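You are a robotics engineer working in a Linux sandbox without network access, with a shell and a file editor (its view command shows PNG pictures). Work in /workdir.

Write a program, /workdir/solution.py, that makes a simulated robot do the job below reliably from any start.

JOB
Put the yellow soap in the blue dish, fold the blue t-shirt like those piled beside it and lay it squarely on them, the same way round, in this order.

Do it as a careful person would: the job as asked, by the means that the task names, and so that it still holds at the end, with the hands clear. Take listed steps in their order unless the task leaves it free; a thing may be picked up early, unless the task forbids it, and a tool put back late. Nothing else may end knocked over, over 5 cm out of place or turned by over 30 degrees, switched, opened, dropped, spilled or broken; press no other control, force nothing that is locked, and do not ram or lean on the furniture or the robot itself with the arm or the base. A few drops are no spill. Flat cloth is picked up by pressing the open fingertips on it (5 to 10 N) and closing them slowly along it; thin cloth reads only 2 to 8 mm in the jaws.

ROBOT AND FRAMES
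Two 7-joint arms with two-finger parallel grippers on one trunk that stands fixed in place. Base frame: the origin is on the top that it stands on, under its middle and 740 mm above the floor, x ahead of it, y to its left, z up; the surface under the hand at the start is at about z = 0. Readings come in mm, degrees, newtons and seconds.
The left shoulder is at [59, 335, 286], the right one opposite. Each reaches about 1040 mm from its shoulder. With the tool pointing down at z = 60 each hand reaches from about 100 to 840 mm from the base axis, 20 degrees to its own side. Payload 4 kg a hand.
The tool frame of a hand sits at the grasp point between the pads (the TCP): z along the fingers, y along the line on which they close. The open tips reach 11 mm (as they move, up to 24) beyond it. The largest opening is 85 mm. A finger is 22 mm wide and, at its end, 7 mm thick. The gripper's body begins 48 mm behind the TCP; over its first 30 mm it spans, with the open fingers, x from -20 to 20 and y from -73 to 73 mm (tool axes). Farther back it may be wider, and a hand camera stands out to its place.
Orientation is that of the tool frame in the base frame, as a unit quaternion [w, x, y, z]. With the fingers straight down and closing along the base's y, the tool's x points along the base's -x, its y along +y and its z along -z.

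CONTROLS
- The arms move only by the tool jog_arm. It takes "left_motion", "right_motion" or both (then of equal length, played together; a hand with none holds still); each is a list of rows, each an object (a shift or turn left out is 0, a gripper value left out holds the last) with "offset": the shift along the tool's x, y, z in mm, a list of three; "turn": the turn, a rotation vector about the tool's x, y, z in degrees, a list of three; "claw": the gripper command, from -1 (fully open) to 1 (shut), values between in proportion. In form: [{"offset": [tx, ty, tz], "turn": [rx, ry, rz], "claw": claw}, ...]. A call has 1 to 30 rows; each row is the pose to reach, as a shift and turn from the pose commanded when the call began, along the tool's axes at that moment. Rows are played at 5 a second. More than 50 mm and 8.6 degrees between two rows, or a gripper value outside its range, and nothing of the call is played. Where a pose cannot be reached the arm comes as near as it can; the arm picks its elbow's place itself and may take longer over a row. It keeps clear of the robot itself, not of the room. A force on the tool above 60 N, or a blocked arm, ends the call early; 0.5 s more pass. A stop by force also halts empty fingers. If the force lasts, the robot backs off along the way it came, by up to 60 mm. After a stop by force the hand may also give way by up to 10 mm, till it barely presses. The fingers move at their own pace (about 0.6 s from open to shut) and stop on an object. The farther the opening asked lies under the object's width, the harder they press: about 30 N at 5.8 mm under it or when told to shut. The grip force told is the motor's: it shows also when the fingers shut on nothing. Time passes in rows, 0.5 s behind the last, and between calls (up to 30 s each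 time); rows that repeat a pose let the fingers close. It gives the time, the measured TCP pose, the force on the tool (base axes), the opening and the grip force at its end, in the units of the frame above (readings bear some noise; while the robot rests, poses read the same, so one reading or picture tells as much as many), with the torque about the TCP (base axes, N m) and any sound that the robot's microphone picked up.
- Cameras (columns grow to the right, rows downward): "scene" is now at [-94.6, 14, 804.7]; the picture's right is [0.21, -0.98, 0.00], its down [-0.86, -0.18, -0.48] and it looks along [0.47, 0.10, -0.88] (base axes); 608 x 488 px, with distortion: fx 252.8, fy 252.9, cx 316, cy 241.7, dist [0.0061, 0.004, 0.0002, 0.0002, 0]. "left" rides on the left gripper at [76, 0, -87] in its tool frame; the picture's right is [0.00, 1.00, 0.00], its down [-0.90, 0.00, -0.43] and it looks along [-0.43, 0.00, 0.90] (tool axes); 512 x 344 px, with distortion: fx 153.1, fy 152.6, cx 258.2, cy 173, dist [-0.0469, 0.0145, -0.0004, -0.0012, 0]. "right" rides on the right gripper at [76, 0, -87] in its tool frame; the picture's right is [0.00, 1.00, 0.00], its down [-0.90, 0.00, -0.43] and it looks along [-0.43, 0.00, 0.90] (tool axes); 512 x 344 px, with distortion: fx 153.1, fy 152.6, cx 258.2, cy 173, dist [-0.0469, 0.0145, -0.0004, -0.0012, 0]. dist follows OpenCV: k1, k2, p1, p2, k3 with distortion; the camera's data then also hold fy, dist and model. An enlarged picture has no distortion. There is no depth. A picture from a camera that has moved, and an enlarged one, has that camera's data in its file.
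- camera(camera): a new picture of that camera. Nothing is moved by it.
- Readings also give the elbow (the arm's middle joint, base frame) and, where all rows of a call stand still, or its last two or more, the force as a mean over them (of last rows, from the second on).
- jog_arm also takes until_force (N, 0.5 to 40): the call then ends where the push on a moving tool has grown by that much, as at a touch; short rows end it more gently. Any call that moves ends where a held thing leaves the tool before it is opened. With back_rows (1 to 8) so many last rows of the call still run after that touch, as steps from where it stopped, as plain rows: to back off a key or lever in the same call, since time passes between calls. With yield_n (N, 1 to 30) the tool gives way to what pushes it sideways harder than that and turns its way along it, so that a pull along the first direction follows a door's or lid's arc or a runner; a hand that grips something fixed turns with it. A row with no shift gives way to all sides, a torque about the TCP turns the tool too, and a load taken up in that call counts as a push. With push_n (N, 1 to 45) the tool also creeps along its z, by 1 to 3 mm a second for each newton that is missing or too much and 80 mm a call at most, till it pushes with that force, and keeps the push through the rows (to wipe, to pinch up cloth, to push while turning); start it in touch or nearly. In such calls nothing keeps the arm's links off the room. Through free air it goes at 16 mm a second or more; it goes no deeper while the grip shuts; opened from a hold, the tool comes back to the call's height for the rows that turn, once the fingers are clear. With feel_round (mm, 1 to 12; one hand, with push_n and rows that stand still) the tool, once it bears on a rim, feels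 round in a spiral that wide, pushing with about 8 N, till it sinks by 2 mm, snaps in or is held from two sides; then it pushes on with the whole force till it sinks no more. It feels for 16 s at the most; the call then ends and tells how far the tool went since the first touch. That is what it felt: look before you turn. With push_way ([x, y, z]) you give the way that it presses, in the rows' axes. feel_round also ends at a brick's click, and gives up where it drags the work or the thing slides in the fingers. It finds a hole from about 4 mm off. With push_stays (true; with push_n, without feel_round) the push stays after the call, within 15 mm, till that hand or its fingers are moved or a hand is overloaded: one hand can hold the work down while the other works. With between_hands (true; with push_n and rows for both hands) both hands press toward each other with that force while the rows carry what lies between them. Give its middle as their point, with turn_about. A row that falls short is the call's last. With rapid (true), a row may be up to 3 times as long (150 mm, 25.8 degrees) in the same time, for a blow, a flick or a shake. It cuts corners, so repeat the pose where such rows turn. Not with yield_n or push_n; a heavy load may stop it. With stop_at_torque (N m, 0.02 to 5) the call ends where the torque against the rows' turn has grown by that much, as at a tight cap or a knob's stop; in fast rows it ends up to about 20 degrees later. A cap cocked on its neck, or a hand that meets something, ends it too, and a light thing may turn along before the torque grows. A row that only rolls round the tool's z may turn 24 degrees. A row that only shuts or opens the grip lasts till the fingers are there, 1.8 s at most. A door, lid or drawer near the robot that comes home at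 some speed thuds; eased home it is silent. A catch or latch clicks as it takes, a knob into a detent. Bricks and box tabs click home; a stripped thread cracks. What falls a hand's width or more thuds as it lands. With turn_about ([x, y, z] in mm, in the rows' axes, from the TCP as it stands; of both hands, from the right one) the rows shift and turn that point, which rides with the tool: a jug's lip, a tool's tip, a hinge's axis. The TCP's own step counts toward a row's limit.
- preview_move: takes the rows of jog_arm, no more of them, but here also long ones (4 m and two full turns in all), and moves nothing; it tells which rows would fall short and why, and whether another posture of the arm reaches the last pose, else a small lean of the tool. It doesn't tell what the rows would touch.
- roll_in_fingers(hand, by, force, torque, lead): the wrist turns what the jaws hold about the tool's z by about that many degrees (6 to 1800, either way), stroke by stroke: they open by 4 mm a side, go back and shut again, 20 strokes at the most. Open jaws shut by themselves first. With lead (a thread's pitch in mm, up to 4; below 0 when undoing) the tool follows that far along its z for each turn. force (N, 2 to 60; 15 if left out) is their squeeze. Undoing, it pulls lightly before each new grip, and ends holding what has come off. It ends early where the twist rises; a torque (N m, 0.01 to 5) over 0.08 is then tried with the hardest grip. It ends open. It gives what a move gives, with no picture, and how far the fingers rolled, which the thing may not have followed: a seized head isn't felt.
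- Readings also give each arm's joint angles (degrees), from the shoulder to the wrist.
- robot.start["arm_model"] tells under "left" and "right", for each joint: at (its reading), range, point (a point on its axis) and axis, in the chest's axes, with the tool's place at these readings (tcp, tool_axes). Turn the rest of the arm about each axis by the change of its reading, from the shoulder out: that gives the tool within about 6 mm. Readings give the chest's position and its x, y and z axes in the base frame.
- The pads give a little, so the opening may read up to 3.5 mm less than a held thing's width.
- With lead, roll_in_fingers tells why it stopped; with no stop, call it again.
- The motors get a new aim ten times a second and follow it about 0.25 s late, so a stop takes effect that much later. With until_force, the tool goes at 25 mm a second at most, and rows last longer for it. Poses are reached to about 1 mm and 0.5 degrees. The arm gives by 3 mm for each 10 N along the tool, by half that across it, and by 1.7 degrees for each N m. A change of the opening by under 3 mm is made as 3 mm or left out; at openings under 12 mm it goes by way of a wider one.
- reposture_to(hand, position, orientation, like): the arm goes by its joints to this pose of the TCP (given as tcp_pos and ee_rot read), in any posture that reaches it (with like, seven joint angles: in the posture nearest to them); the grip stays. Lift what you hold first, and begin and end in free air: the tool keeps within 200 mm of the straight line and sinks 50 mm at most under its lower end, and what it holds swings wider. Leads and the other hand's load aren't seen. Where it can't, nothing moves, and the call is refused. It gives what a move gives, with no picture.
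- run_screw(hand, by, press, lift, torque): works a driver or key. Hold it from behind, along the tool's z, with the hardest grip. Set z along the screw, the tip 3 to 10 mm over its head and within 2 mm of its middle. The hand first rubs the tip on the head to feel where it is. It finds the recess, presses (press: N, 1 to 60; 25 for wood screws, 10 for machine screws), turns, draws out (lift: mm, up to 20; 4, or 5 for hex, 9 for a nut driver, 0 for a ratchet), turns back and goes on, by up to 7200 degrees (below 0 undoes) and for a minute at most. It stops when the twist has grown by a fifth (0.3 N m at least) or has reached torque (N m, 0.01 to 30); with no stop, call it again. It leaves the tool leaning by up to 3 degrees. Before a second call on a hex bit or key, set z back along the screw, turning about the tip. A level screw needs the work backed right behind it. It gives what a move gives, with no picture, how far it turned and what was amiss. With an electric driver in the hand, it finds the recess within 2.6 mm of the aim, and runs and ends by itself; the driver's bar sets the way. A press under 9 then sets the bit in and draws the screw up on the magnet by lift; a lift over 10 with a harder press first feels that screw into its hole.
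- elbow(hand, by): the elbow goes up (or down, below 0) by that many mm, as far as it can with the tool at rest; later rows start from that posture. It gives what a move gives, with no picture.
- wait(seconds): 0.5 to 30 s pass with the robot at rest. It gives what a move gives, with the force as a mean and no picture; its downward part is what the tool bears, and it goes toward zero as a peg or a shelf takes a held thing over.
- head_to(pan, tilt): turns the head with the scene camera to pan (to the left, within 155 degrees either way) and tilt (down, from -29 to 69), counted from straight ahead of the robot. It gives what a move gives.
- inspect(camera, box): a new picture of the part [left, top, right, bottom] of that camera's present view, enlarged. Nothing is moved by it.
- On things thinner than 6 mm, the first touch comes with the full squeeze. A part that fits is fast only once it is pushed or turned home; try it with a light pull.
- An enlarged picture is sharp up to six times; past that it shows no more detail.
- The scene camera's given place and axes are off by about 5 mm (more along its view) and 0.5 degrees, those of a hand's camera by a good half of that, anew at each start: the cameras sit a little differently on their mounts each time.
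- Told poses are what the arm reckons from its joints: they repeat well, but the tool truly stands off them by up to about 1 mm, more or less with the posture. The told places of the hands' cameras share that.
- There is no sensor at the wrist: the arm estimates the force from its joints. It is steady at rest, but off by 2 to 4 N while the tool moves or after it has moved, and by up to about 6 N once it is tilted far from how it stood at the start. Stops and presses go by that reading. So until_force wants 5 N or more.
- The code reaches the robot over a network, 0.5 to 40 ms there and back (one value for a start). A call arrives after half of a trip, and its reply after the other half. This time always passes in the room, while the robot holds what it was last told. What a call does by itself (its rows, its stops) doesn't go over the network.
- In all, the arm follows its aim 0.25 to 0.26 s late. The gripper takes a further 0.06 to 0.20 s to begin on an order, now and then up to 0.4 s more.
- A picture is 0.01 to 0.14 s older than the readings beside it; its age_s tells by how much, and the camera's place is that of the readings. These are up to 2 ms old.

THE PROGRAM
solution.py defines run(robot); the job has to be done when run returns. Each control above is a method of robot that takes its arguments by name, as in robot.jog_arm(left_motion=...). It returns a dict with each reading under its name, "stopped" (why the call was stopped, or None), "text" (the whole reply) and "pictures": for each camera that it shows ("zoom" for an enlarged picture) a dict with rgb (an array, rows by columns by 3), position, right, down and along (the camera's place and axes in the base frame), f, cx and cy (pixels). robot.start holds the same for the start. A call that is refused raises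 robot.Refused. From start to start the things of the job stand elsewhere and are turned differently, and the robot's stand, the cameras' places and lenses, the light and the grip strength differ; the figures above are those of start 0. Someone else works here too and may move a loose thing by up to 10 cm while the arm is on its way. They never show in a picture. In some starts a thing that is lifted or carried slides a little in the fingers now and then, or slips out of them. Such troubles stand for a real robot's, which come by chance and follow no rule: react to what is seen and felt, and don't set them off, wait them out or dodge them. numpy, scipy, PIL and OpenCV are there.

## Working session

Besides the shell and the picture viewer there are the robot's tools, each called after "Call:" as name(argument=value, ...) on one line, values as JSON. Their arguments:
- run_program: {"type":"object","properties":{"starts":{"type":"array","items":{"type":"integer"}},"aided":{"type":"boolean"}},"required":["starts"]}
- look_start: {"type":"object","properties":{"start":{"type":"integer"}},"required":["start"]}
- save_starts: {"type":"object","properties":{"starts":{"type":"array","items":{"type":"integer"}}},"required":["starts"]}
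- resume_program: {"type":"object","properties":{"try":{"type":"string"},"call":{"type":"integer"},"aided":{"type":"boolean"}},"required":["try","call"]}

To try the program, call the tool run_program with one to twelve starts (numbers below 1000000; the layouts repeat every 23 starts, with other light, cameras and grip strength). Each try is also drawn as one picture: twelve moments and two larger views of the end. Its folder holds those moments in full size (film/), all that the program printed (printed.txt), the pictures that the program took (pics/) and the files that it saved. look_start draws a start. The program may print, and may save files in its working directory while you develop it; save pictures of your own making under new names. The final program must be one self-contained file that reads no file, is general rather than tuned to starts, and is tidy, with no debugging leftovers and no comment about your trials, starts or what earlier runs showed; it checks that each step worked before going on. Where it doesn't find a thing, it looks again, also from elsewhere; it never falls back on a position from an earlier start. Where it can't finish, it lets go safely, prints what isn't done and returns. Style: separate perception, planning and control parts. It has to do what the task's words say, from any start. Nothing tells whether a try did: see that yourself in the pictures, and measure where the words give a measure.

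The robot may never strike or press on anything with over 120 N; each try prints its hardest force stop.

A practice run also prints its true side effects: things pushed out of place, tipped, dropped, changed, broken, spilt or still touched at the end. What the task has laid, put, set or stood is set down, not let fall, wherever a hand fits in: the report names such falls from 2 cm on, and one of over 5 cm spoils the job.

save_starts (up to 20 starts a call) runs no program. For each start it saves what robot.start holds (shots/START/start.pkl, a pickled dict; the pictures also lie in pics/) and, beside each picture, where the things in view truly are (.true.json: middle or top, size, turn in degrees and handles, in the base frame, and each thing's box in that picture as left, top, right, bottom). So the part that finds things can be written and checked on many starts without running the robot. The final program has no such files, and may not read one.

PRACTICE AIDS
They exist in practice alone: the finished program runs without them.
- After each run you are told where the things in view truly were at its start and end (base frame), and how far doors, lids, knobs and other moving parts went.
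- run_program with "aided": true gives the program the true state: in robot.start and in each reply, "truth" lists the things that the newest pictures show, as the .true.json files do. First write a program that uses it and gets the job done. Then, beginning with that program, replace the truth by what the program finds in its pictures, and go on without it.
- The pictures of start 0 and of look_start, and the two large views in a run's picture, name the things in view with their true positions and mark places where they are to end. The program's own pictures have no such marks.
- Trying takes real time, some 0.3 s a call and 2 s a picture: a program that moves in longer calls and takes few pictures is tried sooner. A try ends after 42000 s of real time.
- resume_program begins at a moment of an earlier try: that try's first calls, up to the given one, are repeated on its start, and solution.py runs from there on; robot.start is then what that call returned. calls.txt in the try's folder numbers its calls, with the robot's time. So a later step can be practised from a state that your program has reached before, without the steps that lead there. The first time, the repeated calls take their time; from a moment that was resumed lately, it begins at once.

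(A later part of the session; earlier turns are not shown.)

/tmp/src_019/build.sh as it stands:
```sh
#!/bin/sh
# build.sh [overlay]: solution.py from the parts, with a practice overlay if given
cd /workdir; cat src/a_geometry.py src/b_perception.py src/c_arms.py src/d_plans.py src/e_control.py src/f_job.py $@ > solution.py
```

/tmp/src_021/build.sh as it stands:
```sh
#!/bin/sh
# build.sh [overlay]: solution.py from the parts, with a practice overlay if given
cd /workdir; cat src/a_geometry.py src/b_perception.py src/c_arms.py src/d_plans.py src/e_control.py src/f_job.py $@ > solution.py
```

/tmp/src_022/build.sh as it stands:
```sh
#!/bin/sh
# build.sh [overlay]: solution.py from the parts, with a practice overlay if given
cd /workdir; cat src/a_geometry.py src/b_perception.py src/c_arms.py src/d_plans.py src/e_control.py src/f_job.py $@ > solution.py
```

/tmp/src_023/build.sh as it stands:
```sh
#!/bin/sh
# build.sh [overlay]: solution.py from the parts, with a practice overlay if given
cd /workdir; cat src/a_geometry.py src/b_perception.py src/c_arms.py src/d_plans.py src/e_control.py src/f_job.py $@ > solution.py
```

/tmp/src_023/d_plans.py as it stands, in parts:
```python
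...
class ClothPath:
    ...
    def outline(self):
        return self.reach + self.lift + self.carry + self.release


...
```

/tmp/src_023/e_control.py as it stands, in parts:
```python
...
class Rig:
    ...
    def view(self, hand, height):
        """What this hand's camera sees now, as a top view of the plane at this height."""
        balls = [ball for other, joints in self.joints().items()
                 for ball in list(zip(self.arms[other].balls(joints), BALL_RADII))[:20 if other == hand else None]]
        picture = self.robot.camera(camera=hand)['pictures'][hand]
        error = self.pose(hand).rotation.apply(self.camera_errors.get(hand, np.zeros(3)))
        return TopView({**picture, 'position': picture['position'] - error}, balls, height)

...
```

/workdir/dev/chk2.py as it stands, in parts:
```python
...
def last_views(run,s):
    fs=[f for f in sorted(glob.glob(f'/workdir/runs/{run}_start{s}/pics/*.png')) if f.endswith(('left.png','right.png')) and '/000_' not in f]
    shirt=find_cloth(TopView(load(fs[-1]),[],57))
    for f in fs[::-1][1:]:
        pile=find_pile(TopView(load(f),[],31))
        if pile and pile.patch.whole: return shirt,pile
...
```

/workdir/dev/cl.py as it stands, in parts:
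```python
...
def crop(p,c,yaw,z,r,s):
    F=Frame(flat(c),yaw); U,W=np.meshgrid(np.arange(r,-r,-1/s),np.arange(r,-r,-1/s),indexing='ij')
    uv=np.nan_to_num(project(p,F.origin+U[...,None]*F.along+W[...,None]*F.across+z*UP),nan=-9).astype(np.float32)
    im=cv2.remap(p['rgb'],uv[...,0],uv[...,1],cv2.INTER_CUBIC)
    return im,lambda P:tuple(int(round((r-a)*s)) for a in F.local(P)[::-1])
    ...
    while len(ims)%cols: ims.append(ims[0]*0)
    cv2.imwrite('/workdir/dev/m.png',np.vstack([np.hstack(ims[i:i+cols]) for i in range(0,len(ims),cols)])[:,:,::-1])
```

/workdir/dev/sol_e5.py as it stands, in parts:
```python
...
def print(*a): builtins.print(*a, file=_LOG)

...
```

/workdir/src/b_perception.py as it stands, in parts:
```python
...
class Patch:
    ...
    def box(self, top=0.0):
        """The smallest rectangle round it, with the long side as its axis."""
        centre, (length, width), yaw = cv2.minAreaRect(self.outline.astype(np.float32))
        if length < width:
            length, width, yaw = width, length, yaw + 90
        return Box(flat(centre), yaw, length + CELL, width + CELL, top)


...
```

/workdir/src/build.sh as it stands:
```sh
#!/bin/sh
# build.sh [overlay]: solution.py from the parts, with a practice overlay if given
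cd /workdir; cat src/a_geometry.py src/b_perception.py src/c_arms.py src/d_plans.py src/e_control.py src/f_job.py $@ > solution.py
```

```bash
cd /workdir; src/build.sh; wc -l solution.py; awk 'length>120' solution.py; python -m pyflakes solution.py 2>&1 | head; python - <<'E'
import ast,re,collections
src=open('/workdir/solution.py').read(); tree=ast.parse(src)
names=set()
for n in ast.walk(tree):
    if isinstance(n,(ast.FunctionDef,ast.ClassDef)): names.add(n.name)
    if isinstance(n,ast.Name) and isinstance(n.ctx,ast.Store): names.add(n.id)
    if isinstance(n,ast.Attribute) and isinstance(n.ctx,ast.Store): names.add(n.attr)
    if isinstance(n,ast.arg): names.add(n.arg)
    if isinstance(n,ast.alias): names.add(n.asname or n.name)
print([n for n in names if len(re.findall(r'\b'+n+r'\b',src))<2])
for f in ast.walk(tree):
    if isinstance(f,ast.FunctionDef):
        st={n.id for n in ast.walk(f) if isinstance(n,ast.Name) and isinstance(n.ctx,ast.Store)}|{a.arg for a in f.args.args}
        ld={n.id for n in ast.walk(f) if isinstance(n,ast.Name) and isinstance(n.ctx,ast.Load)}
        if st-ld-{'_','self'}: print(f.name,st-ld-{'_','self'})
E
grep -n -i -E "truth|open\(|print|trial|start [0-9]|debug" solution.py; cd /tmp/f; python /workdir/dev/fake3.py 5 7 | cut -c1-150
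```

```text
1267 solution.py
python3.13: No module named pyflakes
[]
281:    """The pile's top shirt; its axis runs from the collar to the folded edge, next to which the print lies."""
290:        print_cells = view.cells[drop_thin(filled & (view.redness < 0.2 * level), 14)]
291:        if len(print_cells) * CELL ** 2 > 1200:
292:            to_print = azimuth(print_cells.mean(axis=0) - box.origin[:2])
293:            return Sighting(fit_box(patch, to_print + wrap(box.yaw - to_print, 90), view.height), patch, view)
436:def shows_print(packet, shirt):
437:    """Whether the shirt's print lies on top, in the half ahead of the packet's middle."""
446:    if not shows_print(packet, shirt):
1263:        print(f"Not done: {', '.join(name for name, _ in steps)} ({why}).")
5 time 318 [117, 152, 194, 237, 295] calls 104 repostures 30 cpu 7 back (-130, 6) wide (807, 97) low (219, 92) ['call 63 gap 11 limit 35', 'call 65 ga
7 time 306 [116, 149, 189, 228, 286] calls 103 repostures 29 cpu 7 back (-95, 7) wide (689, 9) low (219, 91) ['call 68 gap 73 limit 1']
```

```bash
cd /workdir; rm -rf /tmp/src_024; cp -r src /tmp/src_024; md5sum solution.py
```

```text
3e0a77698c44884d6f488ac9884c716e  solution.py
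```

Call:
run_program(starts=[20,21,22,46,48,51,53,57,58,59,60,63])

```text
start 20: the program ran to its end; ended at 360 s after 120 calls; force stops 0; side effects: none; picture: runs/024_start20/film.png
truly, at the start (base frame, mm): yellow soap middle [452.0, 440.0, 15.0], turned 101.0 degrees; stain soap dish top [495.0, 570.0, 4.0], turned 90.0 degrees; blue t-shirt middle [301.0, 69.0, 2.0], its own corners (two of the hem, then the upper outer ends) [[547.0, 269.0, 2.0], [573.0, -94.0, 3.0], [193.0, -213.0, 3.0], [155.0, 334.0, 3.0]], the middle of its top edge [78.0, 54.0, 2.0], 100% lying open; blue dish middle [495.0, 570.0, 11.0], turned 90.0 degrees; folded red t-shirt middle [205.0, 520.0, 31.0], turned 89.0 degrees; folded white t-shirt middle [208.0, 529.0, 10.0], turned 87.0 degrees
truly, at the end (base frame, mm): yellow soap middle [493.0, 569.0, 19.0], turned -180.0 degrees; stain soap dish top [494.0, 570.0, 4.0], turned 90.0 degrees; blue t-shirt middle [214.0, 520.0, 56.0], its own corners (two of the hem, then the upper outer ends) [[99.0, 470.0, 49.0], [125.0, 587.0, 46.0], [167.0, 471.0, 67.0], [162.0, 551.0, 46.0]], the middle of its top edge [85.0, 527.0, 43.0], 27% lying open; blue dish middle [494.0, 570.0, 11.0], turned 90.0 degrees; folded red t-shirt middle [205.0, 520.0, 31.0], turned 89.0 degrees; folded white t-shirt middle [208.0, 529.0, 10.0], turned 87.0 degrees

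start 21: the program ran to its end; ended at 369 s after 130 calls; force stops 0; side effects: none; picture: runs/024_start21/film.png
truly, at the start (base frame, mm): yellow soap middle [493.0, 419.0, 15.0], turned 85.0 degrees; stain soap dish top [495.0, 570.0, 4.0], turned 90.0 degrees; blue t-shirt middle [301.0, 69.0, 2.0], its own corners (two of the hem, then the upper outer ends) [[547.0, 270.0, 2.0], [573.0, -94.0, 3.0], [194.0, -213.0, 3.0], [155.0, 334.0, 3.0]], the middle of its top edge [78.0, 54.0, 2.0], 100% lying open; blue dish middle [495.0, 570.0, 11.0], turned 90.0 degrees; folded red t-shirt middle [207.0, 522.0, 31.0], turned 81.0 degrees; folded white t-shirt middle [210.0, 537.0, 10.0], turned 78.0 degrees
truly, at the end (base frame, mm): yellow soap middle [494.0, 569.0, 19.0], turned 180.0 degrees; stain soap dish top [495.0, 570.0, 4.0], turned 90.0 degrees; blue t-shirt middle [212.0, 519.0, 56.0], its own corners (two of the hem, then the upper outer ends) [[96.0, 472.0, 58.0], [144.0, 597.0, 48.0], [144.0, 492.0, 61.0], [184.0, 572.0, 54.0]], the middle of its top edge [85.0, 532.0, 37.0], 27% lying open; blue dish middle [495.0, 570.0, 11.0], turned 90.0 degrees; folded red t-shirt middle [207.0, 522.0, 31.0], turned 81.0 degrees; folded white t-shirt middle [210.0, 537.0, 10.0], turned 78.0 degrees

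start 22: the program ran to its end; ended at 342 s after 121 calls; force stops 0; side effects: none; picture: runs/024_start22/film.png
truly, at the start (base frame, mm): yellow soap middle [471.0, 406.0, 15.0], turned 125.0 degrees; stain soap dish top [495.0, 570.0, 4.0], turned 90.0 degrees; blue t-shirt middle [301.0, 69.0, 2.0], its own corners (two of the hem, then the upper outer ends) [[547.0, 269.0, 2.0], [573.0, -94.0, 3.0], [193.0, -213.0, 3.0], [155.0, 334.0, 3.0]], the middle of its top edge [78.0, 54.0, 2.0], 100% lying open; folded red t-shirt middle [249.0, 484.0, 31.0], turned 87.0 degrees; blue dish middle [495.0, 570.0, 11.0], turned 90.0 degrees; folded white t-shirt middle [252.0, 495.0, 10.0], turned 84.0 degrees
truly, at the end (base frame, mm): yellow soap middle [497.0, 568.0, 19.0], turned -180.0 degrees; stain soap dish top [496.0, 570.0, 4.0], turned 90.0 degrees; blue t-shirt middle [257.0, 486.0, 55.0], its own corners (two of the hem, then the upper outer ends) [[138.0, 429.0, 44.0], [176.0, 547.0, 47.0], [213.0, 488.0, 68.0], [205.0, 513.0, 47.0]], the middle of its top edge [124.0, 490.0, 36.0], 29% lying open; folded red t-shirt middle [249.0, 484.0, 31.0], turned 87.0 degrees; folded white t-shirt middle [252.0, 495.0, 10.0], turned 84.0 degrees; blue dish middle [496.0, 570.0, 11.0], turned 90.0 degrees

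start 46: the program ran to its end; ended at 368 s after 123 calls; force stops 0; side effects: none; picture: runs/024_start46/film.png
truly, at the start (base frame, mm): yellow soap middle [492.0, 411.0, 15.0], turned 65.0 degrees; stain soap dish top [495.0, 570.0, 4.0], turned 90.0 degrees; blue t-shirt middle [301.0, 69.0, 2.0], its own corners (two of the hem, then the upper outer ends) [[547.0, 270.0, 2.0], [573.0, -94.0, 3.0], [194.0, -213.0, 3.0], [155.0, 334.0, 3.0]], the middle of its top edge [78.0, 54.0, 2.0], 100% lying open; blue dish middle [495.0, 570.0, 11.0], turned 90.0 degrees; folded red t-shirt middle [199.0, 526.0, 31.0], turned 95.0 degrees; folded white t-shirt middle [197.0, 531.0, 10.0], turned 92.0 degrees
truly, at the end (base frame, mm): yellow soap middle [497.0, 569.0, 19.0], turned -180.0 degrees; stain soap dish top [496.0, 570.0, 4.0], turned 90.0 degrees; blue t-shirt middle [205.0, 529.0, 55.0], its own corners (two of the hem, then the upper outer ends) [[92.0, 473.0, 48.0], [109.0, 585.0, 46.0], [159.0, 477.0, 57.0], [165.0, 565.0, 48.0]], the middle of its top edge [80.0, 525.0, 42.0], 27% lying open; blue dish middle [496.0, 570.0, 11.0], turned 90.0 degrees; folded red t-shirt middle [199.0, 526.0, 31.0], turned 95.0 degrees; folded white t-shirt middle [197.0, 531.0, 10.0], turned 92.0 degrees

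start 48: the program ran to its end; ended at 335 s after 121 calls; force stops 0; side effects: none; picture: runs/024_start48/film.png
truly, at the start (base frame, mm): yellow soap middle [479.0, 376.0, 15.0], turned 100.0 degrees; stain soap dish top [495.0, 570.0, 4.0], turned 90.0 degrees; blue t-shirt middle [301.0, 69.0, 2.0], its own corners (two of the hem, then the upper outer ends) [[547.0, 269.0, 2.0], [573.0, -94.0, 3.0], [193.0, -213.0, 3.0], [155.0, 334.0, 3.0]], the middle of its top edge [78.0, 54.0, 2.0], 100% lying open; folded red t-shirt middle [266.0, 541.0, 31.0], turned 76.0 degrees; folded white t-shirt middle [270.0, 552.0, 10.0], turned 73.0 degrees; blue dish middle [495.0, 570.0, 11.0], turned 90.0 degrees
truly, at the end (base frame, mm): yellow soap middle [496.0, 570.0, 19.0], turned -180.0 degrees; stain soap dish top [495.0, 570.0, 4.0], turned 90.0 degrees; blue t-shirt middle [273.0, 539.0, 55.0], its own corners (two of the hem, then the upper outer ends) [[139.0, 503.0, 48.0], [202.0, 632.0, 47.0], [219.0, 520.0, 68.0], [240.0, 581.0, 47.0]], the middle of its top edge [151.0, 571.0, 42.0], 28% lying open; folded red t-shirt middle [266.0, 541.0, 31.0], turned 76.0 degrees; folded white t-shirt middle [270.0, 552.0, 10.0], turned 73.0 degrees; blue dish middle [495.0, 570.0, 11.0], turned 90.0 degrees

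start 51: the program ran to its end; ended at 356 s after 123 calls; force stops 0; side effects: none; picture: runs/024_start51/film.png
truly, at the start (base frame, mm): yellow soap middle [496.0, 413.0, 15.0], turned 75.0 degrees; stain soap dish top [495.0, 570.0, 4.0], turned 90.0 degrees; blue t-shirt middle [301.0, 69.0, 2.0], its own corners (two of the hem, then the upper outer ends) [[547.0, 270.0, 2.0], [573.0, -94.0, 3.0], [194.0, -213.0, 3.0], [155.0, 334.0, 3.0]], the middle of its top edge [78.0, 54.0, 2.0], 100% lying open; folded red t-shirt middle [248.0, 542.0, 31.0], turned 122.0 degrees; folded white t-shirt middle [246.0, 550.0, 10.0], turned 119.0 degrees; blue dish middle [495.0, 570.0, 11.0], turned 90.0 degrees
truly, at the end (base frame, mm): yellow soap middle [494.0, 572.0, 19.0], turned 180.0 degrees; stain soap dish top [495.0, 570.0, 4.0], turned 90.0 degrees; blue t-shirt middle [261.0, 549.0, 56.0], its own corners (two of the hem, then the upper outer ends) [[215.0, 432.0, 45.0], [146.0, 549.0, 46.0], [253.0, 479.0, 63.0], [200.0, 572.0, 57.0]], the middle of its top edge [142.0, 485.0, 42.0], 28% lying open; folded red t-shirt middle [248.0, 542.0, 31.0], turned 122.0 degrees; blue dish middle [495.0, 570.0, 11.0], turned 90.0 degrees; folded white t-shirt middle [246.0, 550.0, 10.0], turned 119.0 degrees

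start 53: the program ran to its end; ended at 347 s after 122 calls; force stops 0; side effects: none; picture: runs/024_start53/film.png
truly, at the start (base frame, mm): yellow soap middle [416.0, 295.0, 15.0], turned 83.0 degrees; stain soap dish top [495.0, 470.0, 4.0], turned 90.0 degrees; blue t-shirt middle [301.0, -31.0, 2.0], its own corners (two of the hem, then the upper outer ends) [[547.0, 170.0, 2.0], [573.0, -194.0, 3.0], [194.0, -313.0, 3.0], [155.0, 234.0, 3.0]], the middle of its top edge [78.0, -46.0, 2.0], 100% lying open; blue dish middle [495.0, 470.0, 11.0], turned 90.0 degrees; folded red t-shirt middle [263.0, 469.0, 31.0], turned 83.0 degrees; folded white t-shirt middle [266.0, 483.0, 10.0], turned 81.0 degrees
truly, at the end (base frame, mm): yellow soap middle [496.0, 470.0, 19.0], turned -180.0 degrees; stain soap dish top [495.0, 470.0, 4.0], turned 90.0 degrees; blue t-shirt middle [264.0, 473.0, 55.0], its own corners (two of the hem, then the upper outer ends) [[149.0, 401.0, 46.0], [168.0, 540.0, 45.0], [214.0, 418.0, 59.0], [221.0, 524.0, 69.0]], the middle of its top edge [139.0, 492.0, 36.0], 27% lying open; folded red t-shirt middle [263.0, 469.0, 31.0], turned 83.0 degrees; blue dish middle [495.0, 470.0, 11.0], turned 90.0 degrees; folded white t-shirt middle [266.0, 483.0, 10.0], turned 81.0 degrees

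start 57: the program ran to its end; ended at 358 s after 122 calls; force stops 0; side effects: none; picture: runs/024_start57/film.png
truly, at the start (base frame, mm): yellow soap middle [480.0, 402.0, 15.0], turned 113.0 degrees; stain soap dish top [495.0, 570.0, 4.0], turned 90.0 degrees; blue t-shirt middle [301.0, 69.0, 2.0], its own corners (two of the hem, then the upper outer ends) [[547.0, 269.0, 2.0], [573.0, -94.0, 3.0], [193.0, -213.0, 3.0], [155.0, 334.0, 3.0]], the middle of its top edge [78.0, 54.0, 2.0], 100% lying open; blue dish middle [495.0, 570.0, 11.0], turned 90.0 degrees; folded red t-shirt middle [252.0, 528.0, 31.0], turned 95.0 degrees; folded white t-shirt middle [250.0, 533.0, 10.0], turned 92.0 degrees
truly, at the end (base frame, mm): yellow soap middle [493.0, 570.0, 19.0], turned 180.0 degrees; stain soap dish top [494.0, 570.0, 4.0], turned 90.0 degrees; blue t-shirt middle [259.0, 524.0, 57.0], its own corners (two of the hem, then the upper outer ends) [[166.0, 470.0, 50.0], [165.0, 581.0, 45.0], [211.0, 471.0, 63.0], [216.0, 563.0, 56.0]], the middle of its top edge [128.0, 521.0, 37.0], 27% lying open; folded red t-shirt middle [252.0, 528.0, 31.0], turned 95.0 degrees; folded white t-shirt middle [250.0, 533.0, 10.0], turned 92.0 degrees; blue dish middle [494.0, 570.0, 11.0], turned 90.0 degrees

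start 58: the program ran to its end; ended at 346 s after 121 calls; force stops 0; side effects: none; picture: runs/024_start58/film.png
truly, at the start (base frame, mm): yellow soap middle [507.0, 430.0, 15.0], turned 118.0 degrees; stain soap dish top [495.0, 570.0, 4.0], turned 90.0 degrees; blue t-shirt middle [301.0, 69.0, 2.0], its own corners (two of the hem, then the upper outer ends) [[547.0, 270.0, 2.0], [573.0, -94.0, 3.0], [194.0, -213.0, 3.0], [155.0, 334.0, 3.0]], the middle of its top edge [78.0, 54.0, 2.0], 100% lying open; blue dish middle [495.0, 570.0, 11.0], turned 90.0 degrees; folded red t-shirt middle [243.0, 542.0, 31.0], turned 67.0 degrees; folded white t-shirt middle [248.0, 545.0, 10.0], turned 65.0 degrees
truly, at the end (base frame, mm): yellow soap middle [495.0, 568.0, 19.0], turned -180.0 degrees; stain soap dish top [495.0, 570.0, 4.0], turned 90.0 degrees; blue t-shirt middle [247.0, 534.0, 56.0], its own corners (two of the hem, then the upper outer ends) [[137.0, 535.0, 49.0], [186.0, 632.0, 47.0], [178.0, 536.0, 69.0], [224.0, 585.0, 51.0]], the middle of its top edge [122.0, 568.0, 39.0], 28% lying open; folded red t-shirt middle [243.0, 542.0, 31.0], turned 67.0 degrees; blue dish middle [495.0, 570.0, 11.0], turned 90.0 degrees; folded white t-shirt middle [248.0, 545.0, 10.0], turned 65.0 degrees

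start 59: the program ran to its end; ended at 324 s after 120 calls; force stops 0; side effects: none; picture: runs/024_start59/film.png
truly, at the start (base frame, mm): yellow soap middle [497.0, 339.0, 15.0], turned 123.0 degrees; stain soap dish top [495.0, 570.0, 4.0], turned 90.0 degrees; blue t-shirt middle [301.0, 69.0, 2.0], its own corners (two of the hem, then the upper outer ends) [[547.0, 269.0, 2.0], [573.0, -94.0, 3.0], [193.0, -213.0, 3.0], [155.0, 334.0, 3.0]], the middle of its top edge [78.0, 54.0, 2.0], 100% lying open; blue dish middle [495.0, 570.0, 11.0], turned 90.0 degrees; folded red t-shirt middle [253.0, 561.0, 31.0], turned 60.0 degrees; folded white t-shirt middle [258.0, 562.0, 10.0], turned 57.0 degrees
truly, at the end (base frame, mm): yellow soap middle [496.0, 567.0, 19.0], turned 180.0 degrees; stain soap dish top [495.0, 570.0, 4.0], turned 90.0 degrees; blue t-shirt middle [256.0, 555.0, 55.0], its own corners (two of the hem, then the upper outer ends) [[132.0, 555.0, 49.0], [226.0, 659.0, 46.0], [189.0, 550.0, 58.0], [230.0, 588.0, 55.0]], the middle of its top edge [144.0, 625.0, 34.0], 30% lying open; folded red t-shirt middle [253.0, 561.0, 31.0], turned 60.0 degrees; blue dish middle [495.0, 570.0, 11.0], turned 90.0 degrees; folded white t-shirt middle [258.0, 562.0, 10.0], turned 57.0 degrees

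start 60: the program ran to its end; ended at 361 s after 123 calls; force stops 0; side effects: none; picture: runs/024_start60/film.png
truly, at the start (base frame, mm): yellow soap middle [470.0, 434.0, 15.0], turned 75.0 degrees; stain soap dish top [495.0, 570.0, 4.0], turned 90.0 degrees; blue t-shirt middle [301.0, 69.0, 2.0], its own corners (two of the hem, then the upper outer ends) [[547.0, 269.0, 2.0], [573.0, -94.0, 3.0], [193.0, -213.0, 3.0], [155.0, 334.0, 3.0]], the middle of its top edge [78.0, 54.0, 2.0], 100% lying open; blue dish middle [495.0, 570.0, 11.0], turned 90.0 degrees; folded red t-shirt middle [220.0, 522.0, 31.0], turned 105.0 degrees; folded white t-shirt middle [217.0, 524.0, 10.0], turned 102.0 degrees
truly, at the end (base frame, mm): yellow soap middle [497.0, 569.0, 19.0], turned -179.0 degrees; stain soap dish top [496.0, 570.0, 4.0], turned 90.0 degrees; blue t-shirt middle [228.0, 525.0, 56.0], its own corners (two of the hem, then the upper outer ends) [[164.0, 437.0, 43.0], [133.0, 560.0, 46.0], [174.0, 479.0, 62.0], [167.0, 537.0, 56.0]], the middle of its top edge [100.0, 502.0, 42.0], 28% lying open; folded red t-shirt middle [220.0, 522.0, 31.0], turned 105.0 degrees; blue dish middle [496.0, 570.0, 11.0], turned 90.0 degrees; folded white t-shirt middle [217.0, 524.0, 10.0], turned 102.0 degrees

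start 63: the program ran to its end; ended at 350 s after 122 calls; force stops 0; side effects: none; picture: runs/024_start63/film.png
truly, at the start (base frame, mm): yellow soap middle [522.0, 422.0, 15.0], turned 103.0 degrees; stain soap dish top [495.0, 570.0, 4.0], turned 90.0 degrees; blue t-shirt middle [301.0, 69.0, 2.0], its own corners (two of the hem, then the upper outer ends) [[547.0, 269.0, 2.0], [573.0, -94.0, 3.0], [193.0, -213.0, 3.0], [155.0, 334.0, 3.0]], the middle of its top edge [78.0, 54.0, 2.0], 100% lying open; blue dish middle [495.0, 570.0, 11.0], turned 90.0 degrees; folded red t-shirt middle [247.0, 552.0, 31.0], turned 113.0 degrees; folded white t-shirt middle [244.0, 558.0, 10.0], turned 111.0 degrees
truly, at the end (base frame, mm): yellow soap middle [495.0, 566.0, 19.0], turned 180.0 degrees; stain soap dish top [495.0, 570.0, 4.0], turned 90.0 degrees; blue t-shirt middle [256.0, 556.0, 57.0], its own corners (two of the hem, then the upper outer ends) [[204.0, 445.0, 47.0], [159.0, 563.0, 46.0], [231.0, 496.0, 61.0], [187.0, 567.0, 56.0]], the middle of its top edge [127.0, 520.0, 40.0], 29% lying open; folded red t-shirt middle [247.0, 552.0, 31.0], turned 113.0 degrees; blue dish middle [495.0, 570.0, 11.0], turned 90.0 degrees; folded white t-shirt middle [244.0, 558.0, 10.0], turned 111.0 degrees
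```

```bash
cd /workdir; S="20 21 22 46 48 51 53 57 58 59 60 63"; for s in $S; do echo "$s: $(cat runs/024_start$s/printed.txt)"; done; python dev/chk2.py 024 $S; cat > dev/fin.py <<'E'
"""fin.py RUN starts: the last picture of each try as a top view in the frame of the pile as last seen"""
import sys; sys.path.insert(0,'/workdir/dev')
from chk2 import last_views
from cl import *
ims=[]; size,rad=380,170
for s in sys.argv[2:]:
    shirt,pile=last_views(sys.argv[1],s); im,px=crop(shirt.view.picture,pile.box.origin,pile.box.yaw,57,rad,size/2/rad); im=cv2.resize(im,(size,size))
    g=im.astype(np.float32); m=np.percentile(g[size//3:2*size//3,size//3:2*size//3,1],70); im=np.clip(255*(g/m*0.8)**1.6,0,255).astype(np.uint8)
    for q in pile.patch.outline[::4]: cv2.circle(im,px(np.r_[q,0]),0,(0,255,0),-1)
    cv2.putText(im,s,(2,14),0,.5,(255,255,0)); ims.append(im)
while len(ims)%4: ims.append(ims[0]*0)
cv2.imwrite('/workdir/dev/m.png',np.vstack([np.hstack(ims[i:i+4]) for i in range(0,len(ims),4)])[:,:,::-1])
E
python dev/fin.py 024 $S
```

```text
20: 
21: 
22: 
46: 
48: 
51: 
53: 
57: 
58: 
59: 
60: 
63: 
20 pile [232, 212] low [-12, 0] high [11, 7] size [23, 7] fit [245, 211] [16, 3] yaw 0 stick 6 None
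21 pile [240, 216] low [-9, -7] high [2, -3] size [11, 4] fit [240, 210] [3, -2] yaw 2 stick 6 None
22 pile [234, 213] low [-9, 1] high [6, 10] size [15, 9] fit [239, 214] [8, 5] yaw -1 stick 5 None
46 pile [233, 213] low [-8, 1] high [11, 4] size [18, 3] fit [241, 207] [11, -2] yaw -2 stick 8 None
48 pile [239, 216] low [-9, -10] high [6, 7] size [15, 17] fit [242, 221] [6, 10] yaw 0 stick 6 None
51 pile [232, 213] low [-10, -5] high [15, -2] size [25, 2] fit [244, 206] [15, -3] yaw 2 stick 7 None
53 pile [232, 210] low [-13, -1] high [2, 0] size [15, 1] fit [238, 200] [9, -6] yaw 1 stick 7 None
57 pile [233, 214] low [-9, -4] high [4, -3] size [13, 1] fit [234, 208] [4, -2] yaw 2 stick 4 None
58 pile [232, 209] low [-10, -12] high [1, 1] size [11, 13] fit [231, 209] [2, 5] yaw 4 stick 8 None
59 pile [242, 217] low [-9, -12] high [5, 4] size [14, 16] fit [245, 221] [7, 8] yaw 0 stick 7 None
60 pile [234, 212] low [-6, -6] high [8, 8] size [13, 14] fit [240, 213] [9, 5] yaw -2 stick 8 None
63 pile [239, 218] low [0, -11] high [8, 3] size [8, 14] fit [244, 214] [8, 1] yaw -1 stick 16 a part of it sticks out
```

View /workdir/dev/m.png

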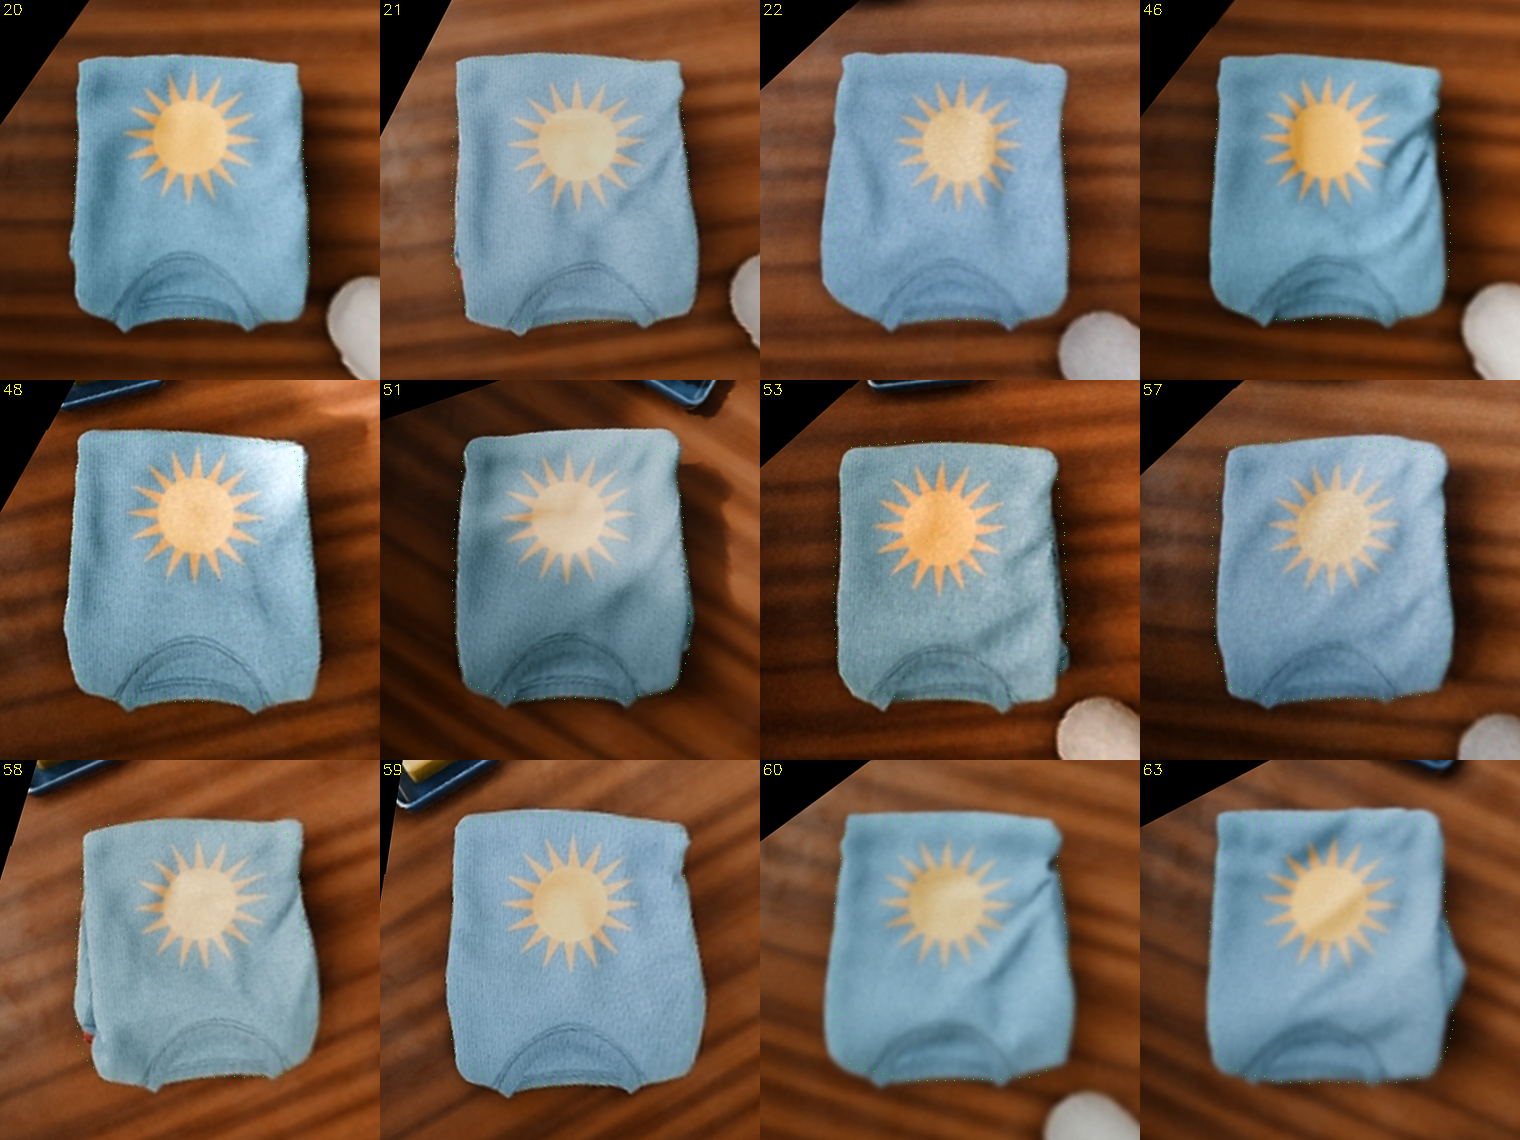

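```bash
cd /workdir; md5sum solution.py; wc -l solution.py; ls runs | tail -20; for s in 20 21 22 46 48 51 53 57 58 59 60 63; do echo "== $s: $(wc -l < runs/024_start$s/calls.txt) calls; printed: $(cat runs/024_start$s/printed.txt | wc -c)"; grep -i -E "left the tool|slip|stopped|thud|refus" runs/024_start$s/calls.txt | head; done; head -50 runs/024_start21/calls.txt
```

```text
3e0a77698c44884d6f488ac9884c716e  solution.py
1267 solution.py
023_start29
023_start31
023_start32
023_start33
023_start38
023_start39
023_start41
023_start42
024_start20
024_start21
024_start22
024_start46
024_start48
024_start51
024_start53
024_start57
024_start58
024_start59
024_start60
024_start63
== 20: 120 calls; printed: 0
== 21: 130 calls; printed: 0
== 22: 121 calls; printed: 0
== 46: 123 calls; printed: 0
== 48: 121 calls; printed: 0
== 51: 123 calls; printed: 0
== 53: 122 calls; printed: 0
== 57: 121 calls; printed: 0
== 58: 121 calls; printed: 0
== 59: 120 calls; printed: 0
== 60: 123 calls; printed: 0
== 63: 122 calls; printed: 0
1 5.6 s jog_arm
2 11.7 s reposture_to
3 16.4 s jog_arm
4 21.0 s jog_arm
5 25.7 s reposture_to
6 25.8 s camera
7 37.0 s reposture_to
8 39.4 s jog_arm
9 39.4 s camera
10 42.7 s jog_arm
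11 46.8 s reposture_to
12 47.8 s jog_arm
13 50.9 s jog_arm
14 51.9 s jog_arm
15 56.7 s jog_arm
16 61.5 s reposture_to
17 61.5 s camera
18 64.9 s reposture_to
19 68.7 s jog_arm
20 72.4 s jog_arm
21 72.4 s camera
22 76.7 s jog_arm
23 84.8 s reposture_to
24 84.8 s camera
25 86.9 s jog_arm
26 86.9 s camera
27 88.7 s jog_arm
28 89.7 s jog_arm
29 89.7 s camera
30 90.5 s jog_arm
31 93.2 s jog_arm
32 93.3 s camera
33 95.2 s jog_arm
34 95.2 s camera
35 97.2 s jog_arm
36 98.2 s jog_arm
37 98.2 s camera
38 99.3 s jog_arm
39 102.1 s jog_arm
40 103.9 s jog_arm
41 107.4 s jog_arm
42 107.4 s camera
43 109.0 s jog_arm
44 111.9 s jog_arm
45 113.0 s jog_arm
46 114.1 s jog_arm
47 117.5 s jog_arm
48 118.4 s reposture_to
49 118.5 s camera
50 122.7 s jog_arm
```

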